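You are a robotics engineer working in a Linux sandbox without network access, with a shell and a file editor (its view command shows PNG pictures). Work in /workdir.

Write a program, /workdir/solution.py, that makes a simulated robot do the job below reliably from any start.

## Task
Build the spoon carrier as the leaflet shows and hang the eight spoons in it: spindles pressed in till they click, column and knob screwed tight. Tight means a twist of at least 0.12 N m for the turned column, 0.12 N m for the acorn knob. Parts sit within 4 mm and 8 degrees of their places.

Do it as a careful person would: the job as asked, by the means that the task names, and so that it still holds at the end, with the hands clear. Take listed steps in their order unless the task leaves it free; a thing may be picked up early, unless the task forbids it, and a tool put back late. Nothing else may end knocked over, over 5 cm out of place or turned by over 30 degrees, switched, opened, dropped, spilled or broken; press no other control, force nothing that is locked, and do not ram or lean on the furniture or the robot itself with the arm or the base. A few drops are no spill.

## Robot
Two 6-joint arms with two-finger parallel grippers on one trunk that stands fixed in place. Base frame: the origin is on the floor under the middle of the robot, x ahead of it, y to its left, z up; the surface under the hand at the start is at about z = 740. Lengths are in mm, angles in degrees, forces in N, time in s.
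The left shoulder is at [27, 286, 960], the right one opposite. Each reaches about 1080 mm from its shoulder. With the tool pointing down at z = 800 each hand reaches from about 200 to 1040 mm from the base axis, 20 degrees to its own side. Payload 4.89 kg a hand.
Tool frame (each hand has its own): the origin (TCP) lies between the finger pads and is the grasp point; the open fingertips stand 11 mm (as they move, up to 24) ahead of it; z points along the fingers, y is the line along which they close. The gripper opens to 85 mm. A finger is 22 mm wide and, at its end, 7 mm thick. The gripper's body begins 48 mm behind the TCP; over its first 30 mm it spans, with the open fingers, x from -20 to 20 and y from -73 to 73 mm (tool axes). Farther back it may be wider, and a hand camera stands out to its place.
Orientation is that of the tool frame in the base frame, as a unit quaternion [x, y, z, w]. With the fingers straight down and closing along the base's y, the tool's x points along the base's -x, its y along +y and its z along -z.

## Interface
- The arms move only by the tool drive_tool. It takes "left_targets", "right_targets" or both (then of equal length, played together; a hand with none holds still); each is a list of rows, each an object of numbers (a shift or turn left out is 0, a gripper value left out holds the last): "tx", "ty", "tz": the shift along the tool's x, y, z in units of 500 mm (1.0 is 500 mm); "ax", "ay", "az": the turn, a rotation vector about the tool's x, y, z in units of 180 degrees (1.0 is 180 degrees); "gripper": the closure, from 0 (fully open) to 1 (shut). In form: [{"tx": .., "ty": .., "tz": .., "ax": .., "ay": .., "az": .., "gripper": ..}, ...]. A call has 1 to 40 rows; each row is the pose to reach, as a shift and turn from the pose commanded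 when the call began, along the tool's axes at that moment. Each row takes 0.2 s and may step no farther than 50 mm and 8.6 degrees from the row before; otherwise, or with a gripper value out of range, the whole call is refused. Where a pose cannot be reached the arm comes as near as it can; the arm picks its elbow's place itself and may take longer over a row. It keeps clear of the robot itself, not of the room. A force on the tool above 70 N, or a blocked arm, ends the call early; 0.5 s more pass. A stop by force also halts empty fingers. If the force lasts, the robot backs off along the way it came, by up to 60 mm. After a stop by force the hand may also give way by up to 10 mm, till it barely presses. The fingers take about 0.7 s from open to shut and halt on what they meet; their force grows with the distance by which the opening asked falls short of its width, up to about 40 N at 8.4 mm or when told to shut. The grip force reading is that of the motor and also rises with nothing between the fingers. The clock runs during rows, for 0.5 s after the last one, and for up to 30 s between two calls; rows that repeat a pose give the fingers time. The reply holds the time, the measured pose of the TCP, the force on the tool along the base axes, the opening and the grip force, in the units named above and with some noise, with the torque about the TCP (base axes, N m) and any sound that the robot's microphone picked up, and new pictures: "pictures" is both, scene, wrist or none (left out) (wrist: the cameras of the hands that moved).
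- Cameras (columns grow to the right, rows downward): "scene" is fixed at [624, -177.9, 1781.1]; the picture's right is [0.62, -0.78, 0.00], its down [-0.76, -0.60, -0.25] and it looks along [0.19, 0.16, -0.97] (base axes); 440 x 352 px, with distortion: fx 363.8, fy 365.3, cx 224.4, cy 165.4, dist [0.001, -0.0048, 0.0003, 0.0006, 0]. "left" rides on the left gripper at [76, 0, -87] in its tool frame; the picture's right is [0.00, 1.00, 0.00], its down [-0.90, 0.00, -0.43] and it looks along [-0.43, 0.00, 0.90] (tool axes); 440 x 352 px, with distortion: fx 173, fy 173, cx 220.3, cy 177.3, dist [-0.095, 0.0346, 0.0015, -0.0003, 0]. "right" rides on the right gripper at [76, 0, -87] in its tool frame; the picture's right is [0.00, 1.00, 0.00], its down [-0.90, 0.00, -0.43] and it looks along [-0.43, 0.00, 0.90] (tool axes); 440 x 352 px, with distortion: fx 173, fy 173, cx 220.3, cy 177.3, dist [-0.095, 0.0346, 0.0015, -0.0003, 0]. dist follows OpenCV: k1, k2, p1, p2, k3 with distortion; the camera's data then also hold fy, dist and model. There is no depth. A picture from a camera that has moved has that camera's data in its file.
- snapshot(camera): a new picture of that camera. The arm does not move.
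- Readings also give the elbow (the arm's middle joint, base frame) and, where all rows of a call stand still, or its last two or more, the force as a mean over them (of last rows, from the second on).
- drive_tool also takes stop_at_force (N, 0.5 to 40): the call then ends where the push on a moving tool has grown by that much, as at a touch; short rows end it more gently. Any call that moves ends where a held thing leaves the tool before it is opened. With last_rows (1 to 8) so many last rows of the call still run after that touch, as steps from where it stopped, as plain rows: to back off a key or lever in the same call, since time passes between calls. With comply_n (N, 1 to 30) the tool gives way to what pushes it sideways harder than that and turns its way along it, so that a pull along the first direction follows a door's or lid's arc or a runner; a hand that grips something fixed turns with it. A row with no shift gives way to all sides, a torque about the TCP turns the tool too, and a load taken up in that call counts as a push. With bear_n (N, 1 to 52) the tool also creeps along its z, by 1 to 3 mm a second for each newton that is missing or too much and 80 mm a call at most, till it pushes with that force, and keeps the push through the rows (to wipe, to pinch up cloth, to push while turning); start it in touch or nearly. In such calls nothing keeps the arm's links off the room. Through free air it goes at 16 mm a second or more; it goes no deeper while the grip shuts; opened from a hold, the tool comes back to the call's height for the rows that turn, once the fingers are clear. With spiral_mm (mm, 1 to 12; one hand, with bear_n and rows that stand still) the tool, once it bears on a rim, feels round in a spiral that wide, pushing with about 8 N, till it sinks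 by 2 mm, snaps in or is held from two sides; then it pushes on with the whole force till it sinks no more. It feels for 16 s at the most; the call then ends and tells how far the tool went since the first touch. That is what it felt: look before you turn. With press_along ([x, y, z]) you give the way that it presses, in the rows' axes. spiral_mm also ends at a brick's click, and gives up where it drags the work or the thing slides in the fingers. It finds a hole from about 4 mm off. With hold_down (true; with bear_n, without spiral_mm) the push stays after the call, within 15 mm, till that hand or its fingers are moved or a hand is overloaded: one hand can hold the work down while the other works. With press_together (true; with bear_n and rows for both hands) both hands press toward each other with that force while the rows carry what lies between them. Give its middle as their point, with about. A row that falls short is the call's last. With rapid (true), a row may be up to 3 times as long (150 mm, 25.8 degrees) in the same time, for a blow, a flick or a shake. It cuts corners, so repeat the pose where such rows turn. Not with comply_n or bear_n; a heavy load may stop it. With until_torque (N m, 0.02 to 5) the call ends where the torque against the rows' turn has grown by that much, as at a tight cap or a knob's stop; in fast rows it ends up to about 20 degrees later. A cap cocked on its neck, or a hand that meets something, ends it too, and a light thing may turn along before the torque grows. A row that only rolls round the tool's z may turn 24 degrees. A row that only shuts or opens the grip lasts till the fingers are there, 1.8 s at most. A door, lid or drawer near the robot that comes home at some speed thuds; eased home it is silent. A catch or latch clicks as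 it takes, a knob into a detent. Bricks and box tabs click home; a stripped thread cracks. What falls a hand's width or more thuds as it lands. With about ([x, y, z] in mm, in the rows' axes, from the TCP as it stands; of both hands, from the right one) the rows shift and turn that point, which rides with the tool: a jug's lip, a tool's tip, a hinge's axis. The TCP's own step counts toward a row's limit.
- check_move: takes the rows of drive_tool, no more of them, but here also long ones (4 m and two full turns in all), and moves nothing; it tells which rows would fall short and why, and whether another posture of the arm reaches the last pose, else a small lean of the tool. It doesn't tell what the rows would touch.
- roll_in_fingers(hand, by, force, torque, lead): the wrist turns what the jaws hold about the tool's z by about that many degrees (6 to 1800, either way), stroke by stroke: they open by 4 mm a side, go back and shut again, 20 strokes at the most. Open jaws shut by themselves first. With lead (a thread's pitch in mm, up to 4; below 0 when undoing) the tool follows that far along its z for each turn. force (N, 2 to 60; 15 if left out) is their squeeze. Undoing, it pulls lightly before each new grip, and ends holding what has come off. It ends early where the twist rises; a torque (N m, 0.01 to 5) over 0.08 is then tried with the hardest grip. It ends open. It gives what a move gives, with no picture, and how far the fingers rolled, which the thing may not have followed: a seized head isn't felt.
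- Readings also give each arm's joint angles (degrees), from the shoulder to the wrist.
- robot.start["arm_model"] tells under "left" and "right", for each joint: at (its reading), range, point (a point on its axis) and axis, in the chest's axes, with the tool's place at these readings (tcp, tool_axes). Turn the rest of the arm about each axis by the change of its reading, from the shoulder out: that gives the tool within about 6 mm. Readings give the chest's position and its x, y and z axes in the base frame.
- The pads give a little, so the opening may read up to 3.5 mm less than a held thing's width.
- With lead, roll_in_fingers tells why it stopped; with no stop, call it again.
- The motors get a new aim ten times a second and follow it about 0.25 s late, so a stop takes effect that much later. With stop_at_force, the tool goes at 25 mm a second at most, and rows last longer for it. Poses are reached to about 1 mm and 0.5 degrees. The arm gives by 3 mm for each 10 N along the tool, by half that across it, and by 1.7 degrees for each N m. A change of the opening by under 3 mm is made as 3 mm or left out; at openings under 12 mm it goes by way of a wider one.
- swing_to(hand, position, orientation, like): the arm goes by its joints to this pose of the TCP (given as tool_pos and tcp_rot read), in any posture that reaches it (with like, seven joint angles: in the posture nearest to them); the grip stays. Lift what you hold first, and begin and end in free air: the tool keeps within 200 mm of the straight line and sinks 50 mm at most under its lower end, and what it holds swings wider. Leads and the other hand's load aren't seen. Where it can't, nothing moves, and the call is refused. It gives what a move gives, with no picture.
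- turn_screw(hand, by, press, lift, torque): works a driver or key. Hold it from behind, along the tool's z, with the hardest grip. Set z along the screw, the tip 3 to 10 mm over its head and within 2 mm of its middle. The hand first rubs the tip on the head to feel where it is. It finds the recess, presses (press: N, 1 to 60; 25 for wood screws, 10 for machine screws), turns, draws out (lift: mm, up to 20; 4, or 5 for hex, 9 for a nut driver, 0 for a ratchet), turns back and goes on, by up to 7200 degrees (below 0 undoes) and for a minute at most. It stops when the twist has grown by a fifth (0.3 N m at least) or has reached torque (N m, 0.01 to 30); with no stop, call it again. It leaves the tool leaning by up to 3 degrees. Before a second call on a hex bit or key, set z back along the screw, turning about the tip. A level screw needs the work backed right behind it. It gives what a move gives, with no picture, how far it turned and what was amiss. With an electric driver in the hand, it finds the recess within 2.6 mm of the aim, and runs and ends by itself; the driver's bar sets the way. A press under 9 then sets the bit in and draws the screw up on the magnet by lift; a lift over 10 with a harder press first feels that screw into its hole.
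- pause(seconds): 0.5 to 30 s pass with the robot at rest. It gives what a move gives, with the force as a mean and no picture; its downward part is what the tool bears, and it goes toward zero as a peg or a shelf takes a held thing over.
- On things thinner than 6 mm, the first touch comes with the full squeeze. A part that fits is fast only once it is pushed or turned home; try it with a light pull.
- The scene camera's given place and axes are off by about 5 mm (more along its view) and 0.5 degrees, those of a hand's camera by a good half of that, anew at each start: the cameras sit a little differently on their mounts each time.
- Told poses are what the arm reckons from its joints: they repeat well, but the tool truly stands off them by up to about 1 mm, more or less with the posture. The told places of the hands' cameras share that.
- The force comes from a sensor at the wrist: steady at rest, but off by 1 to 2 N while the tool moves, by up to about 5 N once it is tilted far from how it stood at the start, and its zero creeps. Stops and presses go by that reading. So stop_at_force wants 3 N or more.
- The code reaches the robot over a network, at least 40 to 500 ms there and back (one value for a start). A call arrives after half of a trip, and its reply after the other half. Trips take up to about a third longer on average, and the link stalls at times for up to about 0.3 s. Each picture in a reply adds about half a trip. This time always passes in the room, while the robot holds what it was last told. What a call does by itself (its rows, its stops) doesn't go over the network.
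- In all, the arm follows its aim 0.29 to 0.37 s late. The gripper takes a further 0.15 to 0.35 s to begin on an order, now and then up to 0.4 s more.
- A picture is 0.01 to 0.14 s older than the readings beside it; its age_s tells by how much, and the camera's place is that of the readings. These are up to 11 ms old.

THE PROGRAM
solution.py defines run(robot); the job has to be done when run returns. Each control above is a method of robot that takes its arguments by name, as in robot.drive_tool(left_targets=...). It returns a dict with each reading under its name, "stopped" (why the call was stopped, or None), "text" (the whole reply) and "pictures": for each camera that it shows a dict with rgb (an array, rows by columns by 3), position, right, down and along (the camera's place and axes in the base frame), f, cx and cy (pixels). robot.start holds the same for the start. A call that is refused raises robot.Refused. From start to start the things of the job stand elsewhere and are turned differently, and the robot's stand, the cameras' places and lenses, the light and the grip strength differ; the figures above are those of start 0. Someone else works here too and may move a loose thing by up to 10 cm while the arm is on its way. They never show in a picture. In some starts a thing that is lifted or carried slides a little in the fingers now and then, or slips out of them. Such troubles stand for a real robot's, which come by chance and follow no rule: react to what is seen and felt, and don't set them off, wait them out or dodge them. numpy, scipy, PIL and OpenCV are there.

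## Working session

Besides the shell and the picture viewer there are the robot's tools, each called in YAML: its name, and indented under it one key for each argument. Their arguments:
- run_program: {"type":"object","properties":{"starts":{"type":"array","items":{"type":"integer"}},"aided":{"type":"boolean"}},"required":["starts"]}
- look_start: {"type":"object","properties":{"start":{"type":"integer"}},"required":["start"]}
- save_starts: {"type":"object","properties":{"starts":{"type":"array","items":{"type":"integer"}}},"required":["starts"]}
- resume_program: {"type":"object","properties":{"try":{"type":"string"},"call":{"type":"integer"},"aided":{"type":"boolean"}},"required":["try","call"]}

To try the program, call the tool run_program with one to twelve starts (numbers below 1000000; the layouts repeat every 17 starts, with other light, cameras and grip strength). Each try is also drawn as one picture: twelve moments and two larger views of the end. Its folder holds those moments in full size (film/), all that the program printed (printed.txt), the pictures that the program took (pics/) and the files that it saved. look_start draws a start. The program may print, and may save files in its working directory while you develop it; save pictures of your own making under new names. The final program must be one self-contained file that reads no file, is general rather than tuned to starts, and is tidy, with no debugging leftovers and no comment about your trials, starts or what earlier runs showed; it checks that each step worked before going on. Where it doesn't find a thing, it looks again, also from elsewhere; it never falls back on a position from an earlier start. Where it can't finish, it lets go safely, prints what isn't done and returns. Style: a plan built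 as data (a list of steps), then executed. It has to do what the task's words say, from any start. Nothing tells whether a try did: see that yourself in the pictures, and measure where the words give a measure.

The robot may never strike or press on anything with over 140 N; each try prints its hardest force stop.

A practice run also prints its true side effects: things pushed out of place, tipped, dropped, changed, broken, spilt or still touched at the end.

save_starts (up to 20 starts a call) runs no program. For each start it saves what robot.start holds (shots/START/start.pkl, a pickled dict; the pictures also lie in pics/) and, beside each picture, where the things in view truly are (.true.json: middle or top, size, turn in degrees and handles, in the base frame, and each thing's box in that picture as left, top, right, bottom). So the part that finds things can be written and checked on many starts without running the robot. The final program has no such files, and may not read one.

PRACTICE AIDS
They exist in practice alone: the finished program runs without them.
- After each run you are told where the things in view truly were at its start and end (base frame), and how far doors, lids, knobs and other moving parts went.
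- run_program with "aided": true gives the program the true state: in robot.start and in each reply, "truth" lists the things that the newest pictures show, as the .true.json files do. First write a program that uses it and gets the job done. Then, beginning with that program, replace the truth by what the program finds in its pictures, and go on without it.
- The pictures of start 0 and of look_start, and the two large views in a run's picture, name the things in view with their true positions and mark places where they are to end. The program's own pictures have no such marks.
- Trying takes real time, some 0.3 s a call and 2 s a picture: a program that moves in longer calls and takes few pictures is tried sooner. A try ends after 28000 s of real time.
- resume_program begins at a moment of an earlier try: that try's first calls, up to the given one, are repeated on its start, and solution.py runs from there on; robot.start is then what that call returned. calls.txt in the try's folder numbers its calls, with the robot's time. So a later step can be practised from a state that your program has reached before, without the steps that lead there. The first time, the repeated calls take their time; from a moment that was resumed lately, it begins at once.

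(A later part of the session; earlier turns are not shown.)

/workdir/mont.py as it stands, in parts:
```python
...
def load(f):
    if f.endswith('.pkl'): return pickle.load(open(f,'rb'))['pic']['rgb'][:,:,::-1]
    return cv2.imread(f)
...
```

```bash
cd /workdir && cat src/f_plan.py src/g_arm.py
```

```text
# ---------------------------------------------------------------- planning

BACK_OFF = 45.0


def root(thing):
    return root(thing.holder) if isinstance(thing.holder, Thing) else thing


class World:
    """What is known of the table: its things, its front edge and where the carrier is to stand."""

    def __init__(self):
        self.things, self.front, self.site = [], None, None

    def all(self, kind):
        return [thing for thing in self.things if thing.kind is kind]

    def one(self, kind):
        return self.all(kind)[0]

    def mounted(self, kind):
        return [thing for thing in self.all(kind) if thing.holder is self.one(ASSEMBLY[kind][0])]

    def carrier(self):
        """The part by which the carrier is best seen from above."""
        return self.one(SLOTTED if self.mounted(SLOTTED) else FOOT)

    def update(self, thing, T):
        """Takes over a measured pose; the foot follows the wheel that stands over it."""
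        if thing.holder is not None:
            thing.holder.put(pose((at(T) - at(thing.pose)) * (1, 1, 0)) @ thing.holder.pose)
        if thing.kind.period and upright(T):
            T = T @ turn(Z, thing.kind.period * round(bearing((inverse(T) @ thing.pose)[:3, 0]) / thing.kind.period))
        thing.put(T, thing.holder)

    def seats(self, table, kind):
        """The empty seats for a kind of part, out of ASSEMBLY or SUPPLY."""
        holder, places, *lengths = table[kind]
        seats = [Seat(self.one(holder), local, *lengths) for local in places]
        return [seat for seat in seats if all(part.holder is not seat.holder or norm(at(part.local) - at(seat.local)) > 12
                                              for part in self.all(kind))]

    def distance(self, points, but=(), far=80.0):
        """From each point to the nearest thing, up to far."""
        flat = points.reshape(-1, 3)
        out, far = np.full(len(flat), np.inf), np.broadcast_to(far, points.shape[:-1]).ravel()
        low = flat[:, 2] - far
        for thing in self.things:
            if thing in but:
                continue
            T = thing.pose
            near = np.flatnonzero(low < apply(T, thing.kind.points)[:, 2].max() + 10)
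            near = near[norm(flat[near] - thing.middle) < thing.kind.size + far[near]]
            if not len(near):
                continue
            local = (flat[near] - at(T)) @ T[:3, :3]
            for length, width, radius, bottom, top in thing.kind.solids:
                beside = (norm((np.abs(local[:, :2]) - (length, width)).clip(0)) - radius).clip(0)
                over = np.maximum(bottom - local[:, 2], local[:, 2] - top).clip(0)
                out[near] = np.minimum(out[near], np.hypot(beside, over))
        return np.minimum(out, far).reshape(points.shape[:-1])

    def room(self, tools, links, gap, but=(), load=None, far=30.0):
        """For each tool pose: the room between arm and things, and that over the table."""
        spheres = hand_spheres(gap)
        if load is not None:
            points = apply(load.local, load.kind.points)
            spheres, but = np.r_[spheres, np.c_[points, np.full(len(points), 2)]], (*but, load)
        centres = np.concatenate([apply(tools, spheres[:, :3]), links], -2)
        radii = np.r_[spheres[:, 3], np.full(links.shape[-2], 56)]
        return (self.distance(centres, but, radii + far) - radii).min(-1), (centres[..., 2] - radii).min(-1) - TABLE

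    def price(self, hand, tools, gap, but=(), load=None, wanted=10.0):
        """The cost of each series of tool poses; endless where one is out of reach or touches something."""
        stand = posture(hand, tools)
        cost = np.full(len(tools), np.inf)
        able = stand.possible.all(1) & (np.ptp(stand.roll, axis=1) < 90)
        if able.any():
            room, height = (a.min(1) for a in self.room(tools[able], stand.links[able], gap, but, load, wanted))
            ease = stand.strain[able].max(1) + np.abs(stand.roll[able, 0]) / 300
            cost[able] = np.where((room > 0.8) & (height > 0.3), ease + 5 * (1 - room / wanted) ** 2, np.inf)
        return cost

    def route(self, hand, start, goal, gap, load=None):
        """Rows of tool poses that lead from start to goal through free air."""
        ends = np.array([start, goal])
        stand = posture(hand, ends)
        if not stand.possible[1]:
            raise Trouble("a pose is out of reach")
        at_ends = np.minimum(*self.room(ends, stand.links, gap, load=load))
        for margin, count in ((22, 0), (22, 120), (13, 200), (6, 500)):
            ways = [detour(hand, start, goal) for _ in range(count)] or [ends]
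            for way in sorted(ways, key=lambda way: travelled(way).sum()):
                if not posture(hand, way[1:]).possible.all():
                    continue
                legs = [between(hand, a, b, 7, 2.4) for a, b in zip(way, way[1:])]
                poses = np.concatenate([[start], *legs])
                gone = np.r_[0, travelled(poses).cumsum()]
                stand = posture(hand, poses)
                if not stand.possible[gone > 20].all() or np.abs(np.diff(stand.roll)).max() > 30:
                    continue
                room = np.minimum(*self.room(poses, stand.links, gap, load=load))
                need = np.minimum(at_ends[0] + 0.15 * gone, at_ends[1] + 0.15 * (gone[-1] - gone))
                if (room > np.minimum(need - 1.5, margin)).all():
                    return thin(poses, room, np.cumsum([len(leg) for leg in legs]))
        raise Trouble("no free way was found")


def travelled(poses):
    """The length of each step between poses, a degree counting as 2 mm."""
    steps = inverse(poses[:-1]) @ poses[1:]
    return np.hypot(norm(at(steps)), 2 * norm(rotation_vector(steps)))


def detour(hand, start, goal):
    """A random way over one or two waypoints that lie higher or nearer to the robot."""
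    shares = RANDOM.uniform(0, 1, 1) if RANDOM.random() < 0.3 else (RANDOM.uniform(-0.3, 0.4, 2) + (0, 0.9)).clip(0, 1)
    turned = np.sort(np.where(RANDOM.random(len(shares)) < 0.6, shares, RANDOM.random(len(shares))))
    points, top = between(hand, start, goal, shares=turned), RANDOM.uniform(880, 1130)
    for point, share in zip(points, shares):
        place = at(start) + share * (at(goal) - at(start))
        home = unit((shoulder(hand) - place) * (1, 1, 0))
        pull, stray, lean = RANDOM.random(3) < (0.4, 0.3, 0.3)
        place += pull * RANDOM.uniform(0, 160) * home + stray * RANDOM.normal(0, 70, 3)
        place[2] = max(place[2], top + RANDOM.normal(0, 20))
        point[:] = pose(place, (turn(np.cross(Z, home), lean * RANDOM.uniform(0, 30)) @ point)[:3, :3])
    return np.array([start, *points, goal])


def thin(poses, room, stops):
    """Picks rows out of a fine path: shorter ones where there is little room, and a rest at each corner."""
    steps = inverse(poses[:-1]) @ poses[1:]
    shares = np.maximum(norm(at(steps)) / 43, norm(rotation_vector(steps)) / 7.6) / np.clip(room[1:] / 28, 0.35, 1)
    rows, filled = [], 0
    for i, share in enumerate(shares):
        if filled + share > 1 and filled:
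            rows, filled = rows + [poses[i]], 0
        filled += share
        if i + 1 in stops:
            rows, filled = rows + [poses[i + 1]] * 2, 0
    return np.array(rows)


@dataclass
class Move:
    """One part brought to one seat: take and give are its turns about its own axis at the two ends."""
    hand: str
    part: Thing
    grasp: Grasp
    take: np.ndarray
    seat: Seat
    give: np.ndarray


def seat_of(part):
    """The place that a part is in now, as a seat."""
    supplied = part.kind in SUPPLY and part.holder is not None
    return Seat(part.holder, part.local, *SUPPLY[part.kind][2:] if supplied else ())


def handling(world, kind, seats, but, grasps=None, hands=HANDS):
    """Costs and best turns, by hand, grasp and seat, of taking a part from a seat or setting it there."""
    grasps = grasps or kind.grasps
    parts = (np.array([seat.pose for seat in seats])[:, None] @ kind.turns).reshape(-1, 1, 4, 4)
    rises = np.repeat([seat.rise for seat in seats], len(kind.turns))
    costs = np.full((len(hands), len(grasps), len(parts)), np.inf)
    for (i, hand), (j, hold) in itertools.product(enumerate(hands), enumerate(grasps)):
        tools = parts @ hold.pose
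        able = np.flatnonzero(slant(-tools[:, 0, :3, 2]) < 95)
        for gap in (hold.opening, hold.width):
            if len(able):
                poses = (tools[able] @ shift(Z, np.linspace(0, -BACK_OFF, 4)) if gap == hold.opening
                         else shift(Z, np.outer(rises[able], (0, 0.3, 0.65, 1))) @ tools[able])
                cost = world.price(hand, poses, gap, but)
                costs[i, j, able] = cost if gap == hold.opening else np.maximum(cost, costs[i, j, able])
                able = able[np.isfinite(cost)]
        costs[i, j] += hold.cost / 2
    costs = costs.reshape(len(hands), len(grasps), len(seats), len(kind.turns))
    return costs.min(-1), costs.argmin(-1)


def resting_places(world, part):
    """Seats where a part can wait: empty ones in its supply holder, else free spots of the table."""
    kind = part.kind
    if kind in SUPPLY:
        return world.seats(SUPPLY, kind)
    x, y, yaw = grid(np.arange(670, 900, 25), np.arange(-500, 501, 25), [0] if upright(kind.rests[0]) else EIGHTHS)
    places = pose(np.stack([x, y, np.full(len(x), TABLE)], -1)) @ turn(Z, yaw) @ kind.rests[0]
    points = apply(places, kind.points)
    room = np.minimum(world.distance(points, [part]), norm((points - world.site)[..., :2]) - 95).min(1)
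    free = (room > 22) & (apply(inverse(world.front), points)[..., 0].min(1) > 25)
    cost = (50 - room).clip(0) / 10 + norm(at(places) - world.site) / 150 + RANDOM.uniform(0, 2, len(room))
    return [Seat(None, places[i]) for i in np.argsort(cost) if free[i]][:36]


def plan_move(world, parts, seats, hand_in_use):
    """The next move that brings one of the parts to one of the seats, by way of a resting place if need be."""
    kind = parts[0].kind
    if not seats:
        raise Trouble(f"there is no free place for the {kind.name}")
    takes, take_turns = (np.concatenate(a, -1) for a in zip(*[handling(world, kind, [seat_of(p)], [p]) for p in parts]))
    takes += np.array([hand != hand_in_use for hand in HANDS])[:, None, None]
    gives, give_turns = handling(world, kind, seats, parts if len(parts) == 1 else ())
    costs = takes[..., None] + gives[..., None, :]
    pairs = costs.min((0, 1))
    matched = [(p, s) for p, s in zip(*linear_sum_assignment(pairs.clip(0, 30) ** 2)) if pairs[p, s] < np.inf]
    if matched:
        p, s = max(matched, key=lambda m: norm(at(seats[m[1]].pose) - shoulder(list(HANDS)[costs[:, :, m[0], m[1]].min(1).argmin()])))
    if not matched or pairs[p, s] > 12:
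        stop = int(takes.min((0, 1)).argmin()) if not matched else p
        rests = resting_places(world, parts[stop])
        if rests:
            waits, wait_turns = handling(world, kind, rests, [parts[stop]])
            onward = (waits + gives.min(-1, keepdims=True)).min((0, 1))
            there = takes[..., stop, None] + waits + onward
            if there.min() < (pairs[p, s] - 3 if matched else np.inf):
                h, g, r = np.unravel_index(there.argmin(), there.shape)
                return Move(list(HANDS)[h], parts[stop], kind.grasps[g], kind.turns[take_turns[h, g, stop]],
                            rests[r], kind.turns[wait_turns[h, g, r]])
    if not matched:
        raise Trouble(f"no way was found to take the {kind.name} to its place")
    h, g = np.unravel_index(costs[:, :, p, s].argmin(), costs.shape[:2])
    return Move(list(HANDS)[h], parts[p], kind.grasps[g], kind.turns[take_turns[h, g, p]],
                seats[s], kind.turns[give_turns[h, g, s]])


def in_the_way(world, places):
    """For each loose part: whether it lies too near to a carrier at each of the places."""
    needed = {COLUMN: 80, SLOTTED: 72, SMALL: 78, KNOB: 112}
    return {part: norm((apply(part.pose, part.kind.points) - places[..., None, :])[..., :2]).min(-1) < needed[part.kind]
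            for part in world.things if part.kind in needed}


def choose_site(world):
    """A place for the carrier that both hands reach, clear of the holders and of as many parts as can be."""
    foot = world.one(FOOT)
    places = np.r_[[at(foot.pose)], corners(np.arange(660, 830, 8), np.arange(-240, 241, 8), [TABLE])]
    reach = np.max([norm((places - shoulder(hand))[:, :2]) for hand in HANDS], 0)
    cost = ((reach - 770).clip(0) / 32) ** 2 + 1.0 * (np.arange(len(places)) > 0)
    cost += ((88 - apply(inverse(world.front), places)[:, 0]).clip(0) / 8) ** 2
    for kind, wanted in ((RACK, 165), (BLOCK, 150), (LEAFLET, 220)):
        others = [thing for thing in world.things if thing.kind is not kind]
        cost += ((wanted - world.distance(places + 5 * Z, others, wanted)) / 25) ** 2
    return places[(cost + 1.5 * sum(in_the_way(world, places).values())).argmin()]


def viewpoint(world, hand, now, thing, earlier=(), load=None):
    """A tool pose from which the hand's camera sees a thing well, and from another side than before."""
    target = thing.middle
    near = 150 + 0.55 * min(thing.kind.size, 130)
    around, lean, heading, far = grid(EIGHTHS, (6, 18, 30, 42), EIGHTHS, (near, near + 45, near + 100))
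    rays = pose(target) @ turn(Z, around) @ turn(Y, lean) @ turn(Z, heading - around) @ DOWN @ shift(Z, -far)
    tools = rays @ turn(Y, 9) @ pose(-CAMERA)
    cost = world.price(hand, tools[:, None], 85 if load is None else 30, load=load, wanted=28) + lean / 20 + (far - near) / 60
    sight = target + (at(rays) - target)[:, None] * np.linspace(0.05, 0.7, 14)[:, None]
    family = [other for other in world.things if root(other) is root(thing)]
    cost += 5 * (1 - world.distance(sight, [*family, load], 25).min(1) / 25)
    for view in earlier:
        cost += 0.2 * (30 - np.degrees(np.arccos((rays[:, :3, 2] @ unit(target - view.eye)).clip(-1, 1)))).clip(0)
    cost += norm(at(tools) - at(now)) / 400 + norm(rotation_vector(inverse(now) @ tools)) / 100
    if not np.isfinite(cost.min()):
        raise Trouble(f"the {hand} hand can't get a look at the {thing.kind.name}")
    return tools[cost.argmin()]


# ---------------------------------------------------------------- moving

class Arm:
    """One arm with its gripper and camera."""

    def __init__(self, robot, name, world):
        self.robot, self.name, self.world = robot, name, world
        self.reply, self.sounds = robot.start, ""
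        self.trim, self.table_colour = np.zeros(6), None
        self.home = pose((430, 520 * HANDS[name], 1060)) @ DOWN

    def reading(self, name):
        return np.array(self.reply[f"{self.name}_{name}"], float)

    @property
    def pose(self):
        return pose(self.reading("tool_pos"), Rotation.from_quat(self.reading("tcp_rot")).as_matrix())

    @property
    def gap(self):
        return float(self.reading("finger_gap"))

    @property
    def held(self):
        return next((thing for thing in self.world.things if thing.holder is self), None)

    def call(self, control, **arguments):
        """Runs a control and returns why it was stopped, if it was."""
        before, part = self.pose, self.held
        try:
            self.reply = getattr(self.robot, control)(**arguments)
        except self.robot.Refused as refusal:
            raise Trouble(f"{control} was refused: {refusal}") from None
        self.sounds += str(self.reply.get("heard") or "")
        if part is not None and self.gap < 3:
            part.put(pose((*at((before + self.pose) / 2)[:2], TABLE)) @ part.kind.rests[0])
            part.lost = True
            raise Trouble(f"the {part.kind.name} slipped out of the fingers")
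        return self.reply["stopped"]

    def drive(self, poses, gap=None, **options):
        for first in range(0, len(poses), 21):
            steps = inverse(self.pose) @ np.array(poses[first:first + 21])
            rows = [dict(zip(("tx", "ty", "tz", "ax", "ay", "az"), map(float, row)))
                    for row in np.c_[at(steps) / 500, rotation_vector(steps) / 180]]
            if gap is not None:
                rows = [dict(row, gripper=1 - gap / 85) for row in rows]
            stopped = self.call("drive_tool", **{f"{self.name}_targets": rows}, **options)
            if stopped:
                return stopped

    def arrive(self, poses, gap=None):
        stopped = self.drive(poses, gap)
        if norm(at(self.pose) - at(poses[-1])) > 6:
            raise Trouble(f"the {self.name} arm didn't arrive: {stopped}")

    def line(self, goal, stride=25):
        self.arrive([*between(self.name, self.pose, goal, stride, 6), goal])

    def travel(self, goal, gap=None):
        self.arrive(self.world.route(self.name, self.pose, goal, self.gap if gap is None else gap, self.held), gap)

    def feel(self, poses, force):
        """Follows poses until something is touched; tells whether that happened."""
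        return bool(self.drive(poses, stop_at_force=force))

    def grip(self, gap):
        self.drive([self.pose], gap)

    def back_off(self):
        self.line(self.pose @ shift(Z, -BACK_OFF), 16)

    def look(self):
        picture = self.robot.snapshot(camera=self.name)["pictures"][self.name]
        return View(picture, self.pose, self.gap, self.trim, self.table_colour)


class Cell:
    """Both arms and what they know; one arm works while the other waits at its home."""

    def __init__(self, robot):
        self.world = World()
        self.arms = {name: Arm(robot, name, self.world) for name in HANDS}
        self.arm = self.arms["left"]

    def use(self, hand):
        for arm in self.arms.values():
            if arm.name != hand and norm(at(arm.pose) - at(arm.home)) > 20:
                arm.travel(arm.home)
        self.arm = self.arms.get(hand, self.arm)
        return self.arm

    def use_nearest(self, thing):
        if self.arm.held is not None:
            return self.arm
        return self.use(min(HANDS, key=lambda h: norm(thing.middle - shoulder(h)) - 60 * (h == self.arm.name)))
```

```bash
cd /workdir && cat src/h_job.py fake.py t5.py t8.py dims.py t2.py data.py tt.py
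```

```text
# ---------------------------------------------------------------- looking

WHOLE_TABLE = (620, 1130, -600, 680)

# For the left hand's camera, mirrored for the right: its place, and the tool's heading and lean.
OVERVIEWS = [((700, 260, 1090), 0, 8), ((840, 300, 1120), -95, 22), ((850, 150, 1130), -150, 10),
             ((830, 130, 1060), 80, 22)]


def overview(cell, scatter=0.0):
    """Pictures of the whole table from both hands; the first round also calibrates their cameras."""
    views = []
    for hand in sorted(HANDS, key=lambda hand: hand != cell.arm.name):
        arm, side, own = cell.use(hand), HANDS[hand], []
        for place, heading, lean in OVERVIEWS:
            place = np.multiply(place, (1, side, 1)) + RANDOM.uniform((-1, -1, 0), (0, 1, 0.3)) * scatter
            tool = pose(place) @ turn(Z, heading * side) @ turn(Y, lean) @ DOWN @ pose(-CAMERA)
            if np.isfinite(cell.world.price(hand, tool[None, None], 85, wanted=20)[0]):
                arm.travel(tool, 85)
                own.append(arm.look())
        if arm.table_colour is None:
            arm.trim = calibrate(own)
            arm.table_colour = np.median([view.table_colour for view in own], 0)
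        views += [View(view.picture, view.tool, 85, arm.trim, arm.table_colour) for view in own]
    return views


def survey(cell):
    """Finds all the things on the table."""
    views, things = overview(cell, 0.0 if cell.arm.table_colour is None else 60.0), []
    for kind in (LEAFLET, RACK, BLOCK, SLOTTED, SMALL, FOOT, COLUMN, KNOB):
        T, score = search(kind, views, things, (880, 1220, -400, 400) if kind is LEAFLET else WHOLE_TABLE)
        if score < kind.sure:
            raise Trouble(f"the {kind.name} wasn't found")
        if kind is BLOCK:
            spindles = [Layer("boxwood", moved(SPINDLE.pieces, *SUPPLY[SPINDLE][1]))]
            T = max(T, T @ turn(Z, 180), key=lambda T: fit(spindles, T, views, (1, 1, 0, 0, 0, 0))[1])
        things.append(Thing(kind, T))
    cell.world.front, cell.world.things = front_edge(views, things), things
    for kind, (holder, places, *_) in SUPPLY.items():
        things += [Thing(kind, local, cell.world.one(holder)) for local in places]


def find(cell, thing, arm=None):
    """Measures a thing from close by; if it isn't there, looks around it and then over the whole table."""
    world, arm, views = cell.world, arm or cell.use_nearest(thing), []
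    others = [other for other in world.things if root(other) is not root(thing) and not other.lost]
    rests = None if thing.holder is None else [shift(Z, at(thing.local)[2])]
    for attempt in range(10):
        if attempt in (4, 8) and arm.held is None:
            T, score = search(thing.kind, overview(cell, 60.0), others, WHOLE_TABLE, rests)
            if score >= 0.7 * thing.kind.sure:
                world.update(thing, T)
            arm, views = cell.use_nearest(thing), []
        arm.travel(viewpoint(world, arm.name, arm.pose, thing, views, arm.held), 85 if arm.held is None else None)
        views.append(arm.look())
        if len(views) < 2:
            continue
        before = thing.middle
        T, score = search(thing.kind, views[-2:], others, np.repeat(before[:2], 2) + (-130, 130, -130, 130), rests)
        if score >= thing.kind.sure:
            world.update(thing, T)
            if norm(thing.middle - before) < 30:
                return
            views = []
    thing.lost = True
    raise Trouble(f"the {thing.kind.name} wasn't found")


def confirm(world, thing, view):
    """Checks in one picture that a thing is still about where it was, and corrects its pose."""
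    slack = np.multiply(thing.kind.slack, (1, 1, 0, 0, 0, 1)).clip(0, 7 if upright(thing.pose) else 1.5)
    T, score = fit(thing.kind.layers, thing.pose, [view], slack, pose(thing.middle))
    if score < 0.8 * thing.kind.sure:
        thing.lost = True
        raise Trouble(f"the {thing.kind.name} isn't where it was")
    world.update(thing, T)


def gauge(arm, view):
    """Measures how the held part sits in the fingers; it may have slid."""
    part, about = arm.held, arm.pose @ shift(Z, 14)
    snug = fit(part.kind.layers, part.pose, [view], (1.5, 0.6, 0.7, 0.8, 1.8, 1.5), about)
    slid = fit(part.kind.layers, part.pose, [view], (4, 0.6, 5, 1, 7, 3), about, firmness=0.008)
    T, score = slid if slid[1] > 1.15 * snug[1] + 0.03 else snug
    if score >= part.kind.sure:
        part.put(T, arm)


# ---------------------------------------------------------------- handling

def close_on(arm, part, tool, hold):
    """Brings the open fingers around a part and shuts them."""
    arm.line(tool @ shift(Z, -BACK_OFF + 6))
    if arm.feel(tool @ shift(Z, np.r_[np.linspace(6 - BACK_OFF, 0, 10), 0]), 7) and norm(at(arm.pose) - at(tool)) > 3:
        problem = "the fingers met something on their way to"
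    else:
        arm.grip(0)
        if abs(arm.gap - hold.width) < 4:
            return
        problem = "the fingers didn't close properly on"
        arm.grip(hold.opening)
    arm.back_off()
    root(part).lost = True
    raise Trouble(f"{problem} the {part.kind.name}")


def pick(arm, move):
    part, hold, origin = move.part, move.grasp, seat_of(move.part)
    arm.travel(part.pose @ move.take @ hold.pose @ shift(Z, -BACK_OFF), hold.opening)
    confirm(arm.world, root(part), arm.look())
    close_on(arm, part, part.pose @ move.take @ hold.pose, hold)
    local = inverse(arm.pose) @ part.pose @ move.take
    part.local, part.holder = shift(Y, -at(local @ hold.pose)[1]) @ local, arm
    arm.line(shift(Z, origin.rise) @ arm.pose, 14)
    if origin.holder is None:
        gauge(arm, arm.look())


def lower(arm, target, seat):
    """Lowers the held part into a seat by feel; returns how far it stays above it."""
    part = arm.held
    tool, depth = target @ inverse(part.local), seat.depth
    arm.line(shift(Z, depth + 7) @ tool, 18)
    entry = np.arange(depth + 7, max(depth - 8, 8), -2.0)
    heights = np.r_[depth + 7, entry, np.arange(depth - 8, 8, -4.5), np.arange(min(depth + 7, 8), -5, -2.0), -4]
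    arm.feel(shift(Z, heights) @ tool, 4)
    return at(part.pose)[2] - at(target)[2]


def place(cell, seat, give, hold):
    """Sets the held part into a seat and lets go; where it lands on the rim, it tries around that spot."""
    arm, world = cell.arm, cell.world
    part = arm.held
    seen_from_there = part.kind in SUPPLY and slant(-(seat.pose @ hold.pose)[:3, 2]) < 45
    for attempt, offset in enumerate([np.zeros(3)] * 2 + [*ring(1.7, 0, 6), *ring(3.3, 0, 8, 20)]):
        if attempt == 2 and part.kind in (COLUMN, KNOB) and seat.holder is not None:
            find(cell, world.carrier(), arm)
        arm.travel(shift(Z, seat.rise) @ seat.pose @ give @ inverse(part.local))
        if attempt < 3 or seen_from_there:
            view = arm.look()
            gauge(arm, view)
            if seen_from_there:
                confirm(world, seat.holder, view)
        target = pose(offset) @ seat.pose @ give
        arm.line(shift(Z, seat.rise) @ target @ inverse(part.local))
        if lower(arm, target, seat) < seat.play:
            part.put(seat.pose if seat.holder else shift(Z, at(target)[2] - at(part.pose)[2]) @ part.pose, seat.holder)
            arm.grip(hold.opening)
            arm.back_off()
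            return
        arm.line(shift(Z, seat.rise) @ target @ inverse(part.local), 14)
    raise Trouble(f"the {part.kind.name} didn't go into its place")


def carry(cell, parts, seats):
    """Brings one of the parts to one of the seats."""
    world, measured = cell.world, set()
    for _ in range(8):
        move = plan_move(world, parts, seats, cell.arm.name)
        arm = cell.use(move.hand)
        if move.part.holder is None and arm not in measured:
            if move.seat.holder is not None:
                find(cell, world.carrier() if move.seat in seats else move.seat.holder, arm)
            find(cell, move.part, cell.use(move.hand))
            measured.add(arm)
            continue
        pick(arm, move)
        place(cell, move.seat, move.give, move.grasp)
        if move.seat in seats:
            return
        measured.clear()
    raise Trouble(f"the {parts[0].kind.name} didn't get to its place")


def mount(cell, kind, count=1):
    """Sees to it that so many parts of a kind sit in the carrier."""
    world = cell.world
    if len(world.mounted(kind)) < count:
        carry(cell, [part for part in world.all(kind) if part not in world.mounted(kind)], world.seats(ASSEMBLY, kind))


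def from_above(cell, part, hold, gap, roll_weight=0.0):
    """Chooses a hand, and the turn about a mounted part's axis, for working on it from above."""
    tools = (part.pose @ part.kind.turns @ hold)[:, None] @ shift(Z, np.linspace(0, -BACK_OFF, 4))
    costs = np.array([cell.world.price(hand, tools, gap, [part]) + 2 * (hand != cell.arm.name)
                      + roll_weight * np.abs(posture(hand, tools[:, 0]).roll)
                      + norm(rotation_vector(inverse(cell.arms[hand].pose) @ tools[:, 0])) / 150 for hand in HANDS])
    if not np.isfinite(costs.min()):
        raise Trouble(f"no hand reaches the {part.kind.name} from above")
    h, k = np.unravel_index(costs.argmin(), costs.shape)
    return cell.use(list(HANDS)[h]), part.kind.turns[k] @ hold


# ---------------------------------------------------------------- the steps of the job

def set_foot(cell):
    """Clears a site that both hands reach and sets the foot there."""
    world = cell.world
    world.site = choose_site(world)
    for part, near in in_the_way(world, world.site).items():
        if near:
            carry(cell, [part], resting_places(world, part))
    if norm(at(world.one(FOOT).pose) - world.site) > 6:
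        carry(cell, [world.one(FOOT)], [Seat(None, pose(world.site))])


def twist(arm):
    """Turns what the fingers hold a little further and returns the torque that it bears."""
    arm.grip(0)
    before = arm.reading("ft_torque")
    arm.drive(arm.pose @ turn(Z, np.arange(1, 13) * 1.2), until_torque=TIGHTEN)
    return abs((arm.reading("ft_torque") - before)[2])


TIGHT, TIGHTEN, LEAD = 0.12, 0.2, 1.25


def screw_on(cell, kind, hold, turns):
    """Stands the column or the knob on its thread and screws it tight."""
    mount(cell, kind)
    world = cell.world
    part = world.one(kind)
    arm, grip = from_above(cell, part, hold.pose, hold.opening, 0.02)
    arm.travel(part.pose @ grip @ shift(Z, -BACK_OFF), hold.opening)
    confirm(world, world.carrier(), arm.look())
    close_on(arm, part, part.pose @ grip, hold)
    for _ in range(int(turns / 2) + 3):
        start = at(arm.pose)[2]
        stopped = arm.call("roll_in_fingers", hand=arm.name, by=720, lead=LEAD, torque=TIGHTEN, force=25)
        part.put(shift(Z, at(arm.pose)[2] - start) @ part.pose, part.holder)
        if stopped and twist(arm) > TIGHT * 1.1:
            part.fast = True
            break
    arm.grip(hold.opening)
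    arm.back_off()
    if not part.fast:
        raise Trouble(f"the {kind.name} didn't get tight")
    part.local = shift(Z, -turns * LEAD) @ ASSEMBLY[kind][1][0]


def press_in_spindle(cell, count):
    """Stands a spindle in the slotted wheel and presses on its tip with shut fingers till it clicks."""
    mount(cell, SPINDLE, count)
    for part in [part for part in cell.world.mounted(SPINDLE) if not part.fast]:
        arm, tip = from_above(cell, part, shift(Z, SPINDLE.length + fingertip(0) + 5) @ DOWN, 0)
        arm.travel(part.pose @ tip @ shift(Z, -20))
        arm.grip(0)
        arm.line(part.pose @ tip)
        arm.sounds = ""
        for force in (24, 34, 44, 50):
            arm.drive([arm.pose] * 7, bear_n=force)
            part.fast = "snap" in arm.sounds or "click" in arm.sounds
            if part.fast:
                break
        arm.drive(shift(Z, (10, 20, 30, 45)) @ arm.pose)
        if not part.fast:
            raise Trouble("the spindle didn't click")
        part.local = shift(Z, -at(part.local)[2]) @ part.local


def clear_hands(cell):
    cell.use(None)


def recover(cell):
    """After a mishap: sets down what is held and looks for what isn't where it was."""
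    world, arm = cell.world, cell.arm
    if arm.held is not None:
        part = arm.held
        hold = Grasp(inverse(part.local), arm.gap, arm.gap + 13, 0)
        seats = resting_places(world, part)
        costs, turns = handling(world, part.kind, seats, [part], [hold], [arm.name])
        if not np.isfinite(costs.min()):
            raise Trouble(f"there is nowhere to set down the {part.kind.name}")
        place(cell, seats[costs.argmin()], part.kind.turns[turns.flat[costs.argmin()]], hold)
    for thing in world.things:
        if thing.lost:
            find(cell, world.carrier() if thing.kind is FOOT else thing)


def let_go(cell):
    """Lowers what is still held till it touches, opens the fingers and takes both hands away."""
    arm = cell.arm
    try:
        if arm.held is not None:
            arm.feel(shift(Z, -np.arange(4, at(arm.pose)[2] - TABLE, 4)) @ arm.pose, 4)
            arm.held.put(arm.held.pose)
            arm.grip(min(arm.gap + 16, 85))
            arm.back_off()
        clear_hands(cell)
    except Trouble as trouble:
        print(f"The hands could not be taken away: {trouble}.")


@dataclass
class Step:
    name: str
    action: object
    arguments: tuple = ()


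PLAN = [
    Step("find the parts", survey),
    Step("set the foot where both hands reach it", set_foot),
    Step("screw the column tight onto the foot", screw_on, (COLUMN, grasp(0, 135, 14, 14, room=20), 4.0)),
    Step("slide the slotted wheel onto the column", mount, (SLOTTED,)),
    *[Step(f"press in spindle {n}", press_in_spindle, (n,)) for n in range(1, 9)],
    Step("set the small wheel onto the spindles", mount, (SMALL,)),
    Step("screw the knob tight", screw_on, (KNOB, grasp(0, 18, 27, 15), 6.4)),
    *[Step(f"hang spoon {n}", mount, (SPOON, n)) for n in range(1, 9)],
    Step("take the hands away", clear_hands),
]
ATTEMPTS = 6


def attempt(cell, step):
    """Carries out a step, again after a mishap; tells whether it was done."""
    for _ in range(ATTEMPTS):
        try:
            recover(cell)
            step.action(cell, *step.arguments)
            return True
        except Trouble as trouble:
            print(f"While trying to {step.name}: {trouble}.")
    return False


def run(robot):
    cell = Cell(robot)
    for index, step in enumerate(PLAN):
        if not attempt(cell, step):
            let_go(cell)
            print("Not done: " + "; ".join(step.name for step in PLAN[index:-1]) + ".")
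            return
    print("The carrier is built and the eight spoons hang in it.")
"""kinematic dry run: planning only"""
import sol,sys,time,pickle
from sol import *
np.set_printoptions(precision=1,suppress=True,linewidth=170)
class Fake:
    class Refused(Exception): pass
    def __init__(s):
        s.T={'left':pose((536,165,1004))@DOWN,'right':pose((632,-267,1092))@DOWN};s.g={'left':85.,'right':85.};s.t=0;s.start=s.rep();s.width=0;s.n=0
    def rep(s,**k):
        d=dict(stopped=None,clock=s.t)
        for h in HANDS: d.update({h+'_tool_pos':at(s.T[h]),h+'_tcp_rot':Rotation.from_matrix(s.T[h][:3,:3]).as_quat(),h+'_finger_gap':s.g[h],h+'_ft_torque':[0,0,0]})
        d.update(k);return d
    def drive_tool(s,**k):
        h='left' if 'left_targets' in k else 'right';rows=k[h+'_targets'];assert len(rows)<=40
        P=np.array([s.T[h]]+[s.T[h]@pose(np.array([r['tx'],r['ty'],r['tz']])*500)@spin(np.array([r['ax'],r['ay'],r['az']])*180) for r in rows])
        D=inverse(P[:-1])@P[1:];assert norm(at(D)).max()<48 and norm(rotation_vector(D)).max()<8.2,(norm(at(D)).max(),norm(rotation_vector(D)).max())
        s.T[h]=P[-1];s.t+=.2*len(rows)+.8
        if 'stop_at_force' in k and s.cell.arms[h].held is not None: s.T[h]=shift(Z,4)@P[-1]
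        if 'gripper' in rows[-1]: s.g[h]=max((1-rows[-1]['gripper'])*85,s.width)
        if 'bear_n' in k: s.T[h]=s.T[h]@shift(Z,10);return s.rep(heard='snap')
        if 'until_torque' in k: return s.rep(**{h+'_ft_torque':[0,0,.2]})
        return s.rep()
    def roll_in_fingers(s,**k): s.t+=140;return s.rep(stopped='x')
def dry(w,front,verbose=False):
    r=Fake();cell=Cell(r);r.cell=cell;W=cell.world;K={k.name:k for k in (LEAFLET,RACK,BLOCK,SLOTTED,SMALL,FOOT,COLUMN,KNOB)}
    W.things=[Thing(K[n],T) for n,T in w];W.front=front
    b=W.one(BLOCK)
    if b.pose[1,0]>0: b.local=b.local@turn(Z,180)
    for kind,(holder,places,*_) in SUPPLY.items(): W.things+=[Thing(kind,l,W.one(holder)) for l in places]
    class V:
        def __init__(s,arm): s.eye=at(arm.pose@pose(CAMERA));r.t+=.5;r.n+=1
    Arm.look=lambda a:V(a);sol.confirm=lambda *a:None;sol.gauge=lambda *a:None
    sol.search=lambda kind,*a:([t for t in W.all(kind)][0].pose,1)
    def co(arm,part,tool,hold):
        r.width=hold.width;CO(arm,part,tool,hold);r.width=0
    def tw(arm):
        return .2
    log=[]
    def pk(arm,m):
        c=handling(W,m.part.kind,[seat_of(m.part)],[m.part],[m.grasp],[arm.name])[0].min();c2=handling(W,m.part.kind,[m.seat],[m.part],[m.grasp],[arm.name])[0].min()
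        j=[g is m.grasp for g in m.part.kind.grasps].index(True)
        log.append(f"{m.part.kind.name[:3]}{'' if m.seat.holder is not None and root(m.seat.holder).kind is FOOT else '>'}:{arm.name[0]}{j}/{c:.0f}/{c2:.0f}");PK(arm,m)
    sol.close_on,sol.pick,sol.twist=co,pk,tw
    t=time.time();ok=True
    for st in PLAN[1:]:
        if not attempt(cell,st): ok=False;break
    print('OK' if ok else 'FAIL',W.site[:2].round(),f'{r.t:.0f}s {r.n}pics cpu{time.time()-t:.0f}',' '.join(log),flush=True)
    return ok
CO,PK=sol.close_on,sol.pick
if __name__=='__main__':
    W=pickle.load(open('tmp/worlds.pkl','rb'))
    for i in map(int,sys.argv[1:]):
        print(i,end=' ');dry(W[i][:-1],W[i][-1][1])
from t2 import *
NAMES={'foot':'round foot','column':'turned column','knob':'acorn knob','slotted wheel':'slotted wheel','small wheel':'small wheel'}
W={};ims=[]
for i in range(17):
    V=cache(i);T=tru(i);vs=[V[k] for k in V if k[1]=='s'];things=[];s=f'{i:2d}';t0=time.time()
    for K in (LEAFLET,RACK,BLOCK,SLOTTED,SMALL,FOOT,COLUMN,KNOB):
        P,sc=search(K,vs,things,(880,1200,-300,400) if K is LEAFLET else (630,1120,-560,660))
        if K is KNOB or K is COLUMN: P,sc=search(K,[V[k] for k in V if K.name in k],things,np.repeat(at(P)[:2],2)+(-130,130,-130,130))
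        th=Thing(K,P);things.append(th)
        ref=np.array(T[NAMES[K.name]][0]['centre']) if K.name in NAMES else at(rackpose(T)) if K is RACK else at(blockpose(T)@shift(X,-41)) if K is BLOCK else th.middle
        e=norm((th.middle-ref)[:2 if K is not COLUMN else 3])
        s+=f" {K.name[:4]} {e:.0f}/{sc:.2f}"
    fr=front_edge(vs,things);s+=f' front {fr[0,3]:.0f} {bearing(fr[:3,0]):.1f}'
    print(s,f'{time.time()-t0:.0f}s',flush=True);W[i]=[(t.kind.name,t.pose) for t in things]+[('front',fr)]
    ims.append(draw([V[k] for k in V if 'column' in k][0],COLUMN.layers,things[6].pose,70,2))
pickle.dump(W,open('tmp/worlds.pkl','wb'));sheet(ims,6)
from t2 import *
from sol import lying
W=pickle.load(open('tmp/worlds.pkl','rb'))
for i in range(17):
    V=cache(i);w=dict(W[i]);T=tru(i);cl=[V[k] for k in V if 'column' in k];P=w['column'];c=np.array(T['turned column'][0]['centre'])
    m=at(P@COLUMN.middle);lev=pose((*m[:2],740))@turn(Z,bearing(P[:3,2]))
    F,s=fit(COLUMN.layers,lev@lying(15,177),cl,(8,4,0,0,0,4),lev);G,s2=refine(COLUMN,P,cl)
    kv=[V[k] for k in V if 'knob' in k];kc=np.array(T['acorn knob'][0]['centre']);o=[]
    for r in KNOB.rests:
        K,sk=search(KNOB,kv,[],np.repeat(kc[:2],2)+(-20,20,-20,20),[r]);o+=[at(K@KNOB.middle)-kc,round(sk,2),round(wrap(bearing(K[:3,2])-T['acorn knob'][0]['yaw']))]
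    print(i,'ang',round(np.degrees(np.arccos(unit(cl[0].eye-c)@unit(cl[1].eye-c)))),'flat',at(F@COLUMN.middle)-c,round(s,3),'free',at(G@COLUMN.middle)-c,round(slant(G[:3,2])),round(s2,3),'| knob',*o[:3],o[4])
from t1 import *
import sys
from scipy.optimize import minimize
def views(i):
    out={}
    for h in HANDS:
        D=pics(i,h[0]+'*')
        V=[mkview(d,h) for n,d in D.items()]
        tr=calibrate(V); col=np.median([v.table_colour for v in V],0)
        for n,d in D.items(): out[n]=mkview(d,h,trim=tr,table_colour=col)
        out[h]=tr,col
    return out
def cache(i):
    T=pickle.load(open('/workdir/tmp/trims2.pkl','rb'))
    return {n:mkview(d,h,trim=T[i,h][0],table_colour=T[i,h][1]) for h in HANDS for n,d in pics(i,h[0]+'*').items()}
def draw(v,layers,T,half=70,k=3):
    im=cv2.resize(v.picture['rgb'][...,::-1],None,fx=k,fy=k,interpolation=cv2.INTER_CUBIC);al=[]
    for L in layers:
        if L.pieces: P,o,n=v.outline([apply(T,p) for p in L.pieces]);uv=v.project(P)+o
        else: uv=v.project(apply(T,L.spots))
        al.append(uv)
        for u in ((uv+.5)*k-.5).round().astype(int): cv2.circle(im,tuple(map(int,u)),1,(255,255,0) if L.pieces else (255,0,0),-1)
    al=np.concatenate(al);c=((al.min(0)+al.max(0))/2*k).astype(int) if len(al) else np.array([220,176])*k
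    im=np.pad(im,((half*k,)*2,(half*k,)*2,(0,0)));return im[c[1]:c[1]+2*half*k,c[0]:c[0]+2*half*k]
def sheet(ims,cols):
    ims=list(ims)
    while len(ims)%cols: ims.append(ims[0]*0)
    cv2.imwrite('/workdir/tmp/m.png',np.vstack([np.hstack(ims[i:i+cols]) for i in range(0,len(ims),cols)]))
if __name__=='__main__':
    T={};old=pickle.load(open('tmp/trims.pkl','rb'))
    for i in range(17):
        v=views(i)
        for h in HANDS: T[i,h]=v[h]
    print(np.std([T[k][0]-old[k] for k in T],0),np.mean([T[k][0] for k in T],0))
    pickle.dump(T,open('tmp/trims2.pkl','wb'))
from dims import *
def place(T,n,k=0): t=T[n][k];return pose([*t['centre'][:2],740])@turn(Z,t['yaw'])
def rackpose(T): return pose([*np.mean([t['centre'][:2] for t in T['boxwood spoon']],0),740])@turn(Z,T['boxwood spoon'][0]['yaw'])
def blockpose(T): return pose([*np.mean([t['centre'][:2] for t in T['turned spindle']],0),740])@turn(Z,T['turned spindle'][0]['yaw'])@pose([19,21,0])
if __name__=='__main__':
  ims=[]
  def ortho(v,T,z,hx,hy,res):
    P=apply(T,plane((-hy,hy,-hx,hx),z,res)[...,[1,0,2]].reshape(-1,3)).reshape(int(2*hy/res),-1,3)
    im=lookup(v.rgb,v.project(P))[...,::-1].astype(np.uint8).copy();ov=im.copy()
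    for x in range(-200,200,20):
        cv2.line(ov,(int((x+hx)/res),0),(int((x+hx)/res),999),(255,255,0 if x else 255));cv2.line(ov,(0,int((x+hy)/res)),(1999,int((x+hy)/res)),(255,255,0 if x else 255))
    return cv2.addWeighted(im,.8,ov,.2,0)
  for i in (3,10):
    V=cache(i);T=tru(i)
    ims+=[ortho(V['l_spindle0'],blockpose(T),15,180,70,.4),ortho(V['r_spoon0'],rackpose(T),108,180,70,.4)]
    ims+=[np.hstack([ortho(V['l_slotted0'],place(T,'slotted wheel'),10,90,70,.4),ortho(V['l_small0'],place(T,'small wheel'),10,90,70,.4)]),np.hstack([ortho(V[k],place(T,'round foot'),z,90,70,.4) for k,z in zip([k for k in V if 'foot' in k],(15,15))])]
  sheet(ims,2)
def lying(t,L):
    a=np.radians([t['yaw'],t['tilt']]);ax=np.array([np.cos(a[0])*np.sin(a[1]),np.sin(a[0])*np.sin(a[1]),np.cos(a[1])])
    x=unit(Z-ax*ax[2]);return pose(np.array(t['centre'])-ax*L/2,np.c_[x,np.cross(ax,x),ax])
import glob,pickle,json,numpy as np
from tt import truth
def rdir(i): return glob.glob(f'/workdir/runs/02[234]_start{17+i}')[0]
def pics(i,pat='?s?'): return {f.split('/')[-1][:-4]:pickle.load(open(f,'rb')) for f in sorted(glob.glob(f'{rdir(i)}/{pat}.pkl'))}
def tru(i):
    T={k:v for k,v in truth(i).items()}
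    return T
import json,numpy as np
def truth(i):
    T={}
    for c in ('scene','left','right'):
        for t in json.load(open(f'/workdir/shots/{i}/pics/000_{c}.true.json'))['things']:
            L=T.setdefault(t['name'],[])
            if not any(u['centre']==t['centre'] for u in L): L.append(t)
    return T
if __name__=='__main__':
  for i in range(17):
    T=truth(i); s=f'{i:2d} '
    for n in ('round foot','slotted wheel','small wheel','turned column','acorn knob'):
        t=T.get(n,[None])[0]
        s+=f"{n.split()[-1][:4]}{[int(x) for x in t['centre']]}{int(t['yaw']) if n[0] in 'ta' else ''}{'/%d'%t['tilt'] if n[0] in 'ta' else ''} " if t else n+'? '
    for n in ('boxwood spoon','turned spindle'):
        L=T.get(n,[]); s+=f"{n.split()[-1][:4]}{len(L)}{np.mean([t['centre'][:2] for t in L],0).astype(int)}{int(L[0]['yaw'])} "
    print(s, [n for n in T if n.split()[-1] not in ('foot','wheel','column','knob','spoon','spindle')])
```

View /workdir/start0/pics/000_scene.png

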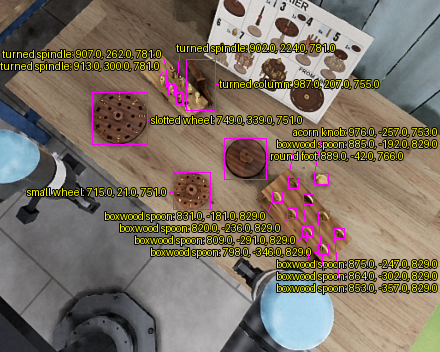

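```bash
cd /workdir && cat lib0.py | head -60; ls runs/021*/ ; head -c 1500 runs/021*/calls.txt; python -c "
import json;print(json.dumps(json.load(open('shots/0/pics/000_left.true.json')))[:1500])"
```

```text
import numpy as np, cv2, pickle, os, time
from scipy.spatial.transform import Rotation as Rot, Slerp
DOWN=np.array([[-1.,0,0],[0,1,0],[0,0,-1]])
def Rz(a): return Rot.from_euler('z',a,degrees=True).as_matrix()
def Ry(a): return Rot.from_euler('y',a,degrees=True).as_matrix()
def Rx(a): return Rot.from_euler('x',a,degrees=True).as_matrix()
CAM=np.array([76,0,-87.]); ALONG=np.array([-0.43,0,0.903])
class Bot:
    def __init__(s,robot):
        s.r=robot; s.last=robot.start; s.n=0
    def pose(s,h):
        return np.array(s.last[h+'_tool_pos']),Rot.from_quat(s.last[h+'_tcp_rot']).as_matrix()
    def rows(s,h,p,R,step=45,turn=8,grip=None):
        p0,R0=s.pose(h)
        d=R0.T@(np.array(p)-p0); rv=Rot.from_matrix(R0.T@R).as_rotvec(degrees=True)
        n=int(max(1,np.ceil(np.linalg.norm(d)/step),np.ceil(np.linalg.norm(rv)/turn)))
        out=[]
        for i in range(1,n+1):
            t=d*i/n/500;a=rv*i/n/180
            r=dict(tx=t[0],ty=t[1],tz=t[2],ax=a[0],ay=a[1],az=a[2])
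            if grip is not None: r['gripper']=grip
            out.append({k:float(v) for k,v in r.items()})
        return out
    def move(s,h,p,R,step=45,turn=8,grip=None,hold=1,**kw):
        rows=s.rows(h,p,R,step,turn,grip); rows+= [rows[-1]]*hold
        s.last=s.r.drive_tool(**{h+'_targets':rows[:40]},**kw)
        q,Q=s.pose(h)
        print(h,'move',np.round(p,1),'err',np.round(q-p,1),np.round(Rot.from_matrix(Q@R.T).as_rotvec(degrees=True),2),'stopped',s.last['stopped'],s.last[h+'_joint angles'],s.last[h+'_wrist_force'],'t',s.last['clock'])
        return s.last
    def snap(s,c,name):
        r=s.r.snapshot(camera=c)
        pic=r['pictures'][c]
        pickle.dump(dict(pic=pic,state={k:v for k,v in s.last.items() if k!='pictures'},truth=r.get('truth')),open(f'{name}.pkl','wb'))
        return pic
    def look(s,h,target,dist,R,name,**kw):
        p=np.array(target)-dist*(R@ALONG)-R@CAM
        s.move(h,p,R,**kw)
        return s.snap(h,name)
def KD(pic):
    return np.array([[pic['f'],0,pic['cx']],[0,pic.get('fy',pic['f']),pic['cy']],[0,0,1.]]),np.array(pic.get('dist',np.zeros(5)),float)
def RC(pic): return np.array([pic['right'],pic['down'],pic['along']],float).T
def rays(pic,uv):
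    K,D=KD(pic)
    n=cv2.undistortPointsIter(np.array(uv,float).reshape(-1,1,2),K,D,None,None,(3,50,1e-9)).reshape(-1,2)
    d=np.c_[n,np.ones(len(n))]@RC(pic).T
    return d/np.linalg.norm(d,axis=1)[:,None]
def proj(pic,P):
    K,D=KD(pic)
    q=(np.array(P,float).reshape(-1,3)-pic['position'])@RC(pic)
    return cv2.projectPoints(q,np.zeros(3),np.zeros(3),K,D)[0].reshape(-1,2)
def onz(pic,uv,z):
    d=rays(pic,uv); c=np.array(pic['position']); return c+d*((z-c[2])/d[:,2])[:,None]
def tri(pics,uvs):
    A=np.zeros((3,3));b=np.zeros(3)
    for p,uv in zip(pics,uvs):
        d=rays(p,uv)[0];M=np.eye(3)-np.outer(d,d);A+=M;b+=M@p['position']
    return np.linalg.solve(A,b)
def lp(f): return pickle.load(open(f,'rb'))['pic']
a0.pkl
a1.pkl
a2.pkl
b0.pkl
b1.pkl
b2.pkl
c0.pkl
c1.pkl
c2.pkl
calls.txt
d0.pkl
d1.pkl
d2.pkl
e0.pkl
e1.pkl
e2.pkl
f0.pkl
f1.pkl
f2.pkl
film
film.png
pics
printed.txt
solution.py
v.pkl
1 1.6 s drive_tool
2 4.1 s drive_tool
3 4.2 s snapshot
4 5.8 s drive_tool
5 5.9 s snapshot
6 9.2 s drive_tool
7 11.4 s drive_tool
8 12.5 s pause
9 14.7 s drive_tool
10 15.7 s pause
11 15.8 s snapshot
12 19.6 s drive_tool
13 19.7 s snapshot
14 20.9 s drive_tool
15 21.0 s snapshot
16 23.6 s drive_tool
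17 23.7 s snapshot
18 26.9 s drive_tool
19 26.9 s snapshot
20 28.1 s pause
21 29.6 s drive_tool
22 29.7 s snapshot
23 31.1 s drive_tool
24 31.2 s snapshot
25 32.6 s drive_tool
26 32.7 s snapshot
27 34.3 s drive_tool
28 34.4 s snapshot
29 36.9 s drive_tool
30 38.3 s drive_tool
31 41.0 s drive_tool
32 41.1 s snapshot
33 43.1 s drive_tool
34 43.2 s snapshot
35 44.8 s drive_tool
36 74.1 s roll_in_fingers
37 74.2 s snapshot
38 104.5 s roll_in_fingers
39 104.6 s snapshot
40 134.6 s roll_in_fingers
41 134.6 s snapshot
42 171.9 s roll_in_fingers
43 172.0 s snapshot
44 173.6 s drive_tool
45 177.2 s drive_tool
46 179.4 s drive_tool
47 180.5 s pause
48 182.4 s drive_tool
49 184.3 s drive_tool
50 184.4 s snapshot
51 186.4 s drive_tool
52 188.4 s drive_tool
53 188.4 s snapshot
54 190.4 s drive_tool
55 192.4 s drive_tool
56 192.5 s snapshot
57 194.4 s drive_tool
58 196.4 s drive_tool
59 196.5 s snapshot
60 198.5 s drive_tool
61 200.4 s drive_tool
62 200.5 s snapshot
63 202.5 s drive_tool
64 204.4 s drive_tool
65 204.5 s snapshot
66 206.5 s drive_tool
67 208.4 s drive_tool
68 208.5 s snapshot
69 210.1 s drive_tool
70 212.5 s drive_tool
71 217.6 s drive_tool
72 217.7 s snapshot
73 219.1 s drive_t{"time_s": 0.0, "things": [{"name": "round foot", "centre": [889.0, -42.0, 766.0], "size": [124.0, 124.0, 52.0], "yaw": -79.0, "tilt": 0, "foot_top_z": [740.0, 792.0], "box": [149, 245, 173, 274]}, {"name": "slotted wheel", "centre": [749.0, 339.0, 751.0], "size": [165.0, 165.0, 22.0], "yaw": -71.0, "tilt": 0, "foot_top_z": [740.0, 762.0], "box": [256, 193, 323, 247]}, {"name": "small wheel", "centre": [715.0, 21.0, 751.0], "size": [104.0, 104.0, 22.0], "yaw": -55.0, "tilt": 0, "foot_top_z": [740.0, 762.0], "box": [141, 191, 185, 228]}, {"name": "boxwood spoon", "centre": [831.0, -181.0, 829.0],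 "size": [31.0, 8.0, 130.0], "yaw": -101.0, "tilt": 0, "foot_top_z": [764.0, 894.0], "box": [80, 247, 97, 267]}, {"name": "boxwood spoon", "centre": [820.0, -236.0, 829.0], "size": [31.0, 8.0, 130.0], "yaw": -101.0, "tilt": 0, "foot_top_z": [764.0, 894.0], "box": [18, 244, 78, 298]}, {"name": "boxwood spoon", "centre": [809.0, -291.0, 829.0], "size": [31.0, 8.0, 130.0], "yaw": -101.0, "tilt": 0, "foot_top_z": [764.0, 894.0], "box": [-15, 241, 56, 297]}, {"name": "boxwood spoon", "centre": [798.0, -346.0, 829.0], "size": [31.0, 8.0, 130.0], "yaw": -101.0, "tilt": 0, "foot_top_z": [764.0, 894.0], "box": [-13, 238, 34, 275]}, {"name": "boxwood spoon", "centre": [885.0, -192.0, 829.0], "size": [31.0, 8.0, 130.0], "yaw": -101.0, "tilt": 0, "foot_top_z": [764.0, 894.0]}, {"name": "boxwood spoon", "centre": [875.0, -247.0, 829.0], "size": [31.0, 8.0, 130.0], "yaw": -101.0, "tilt": 0, "foot_to
```

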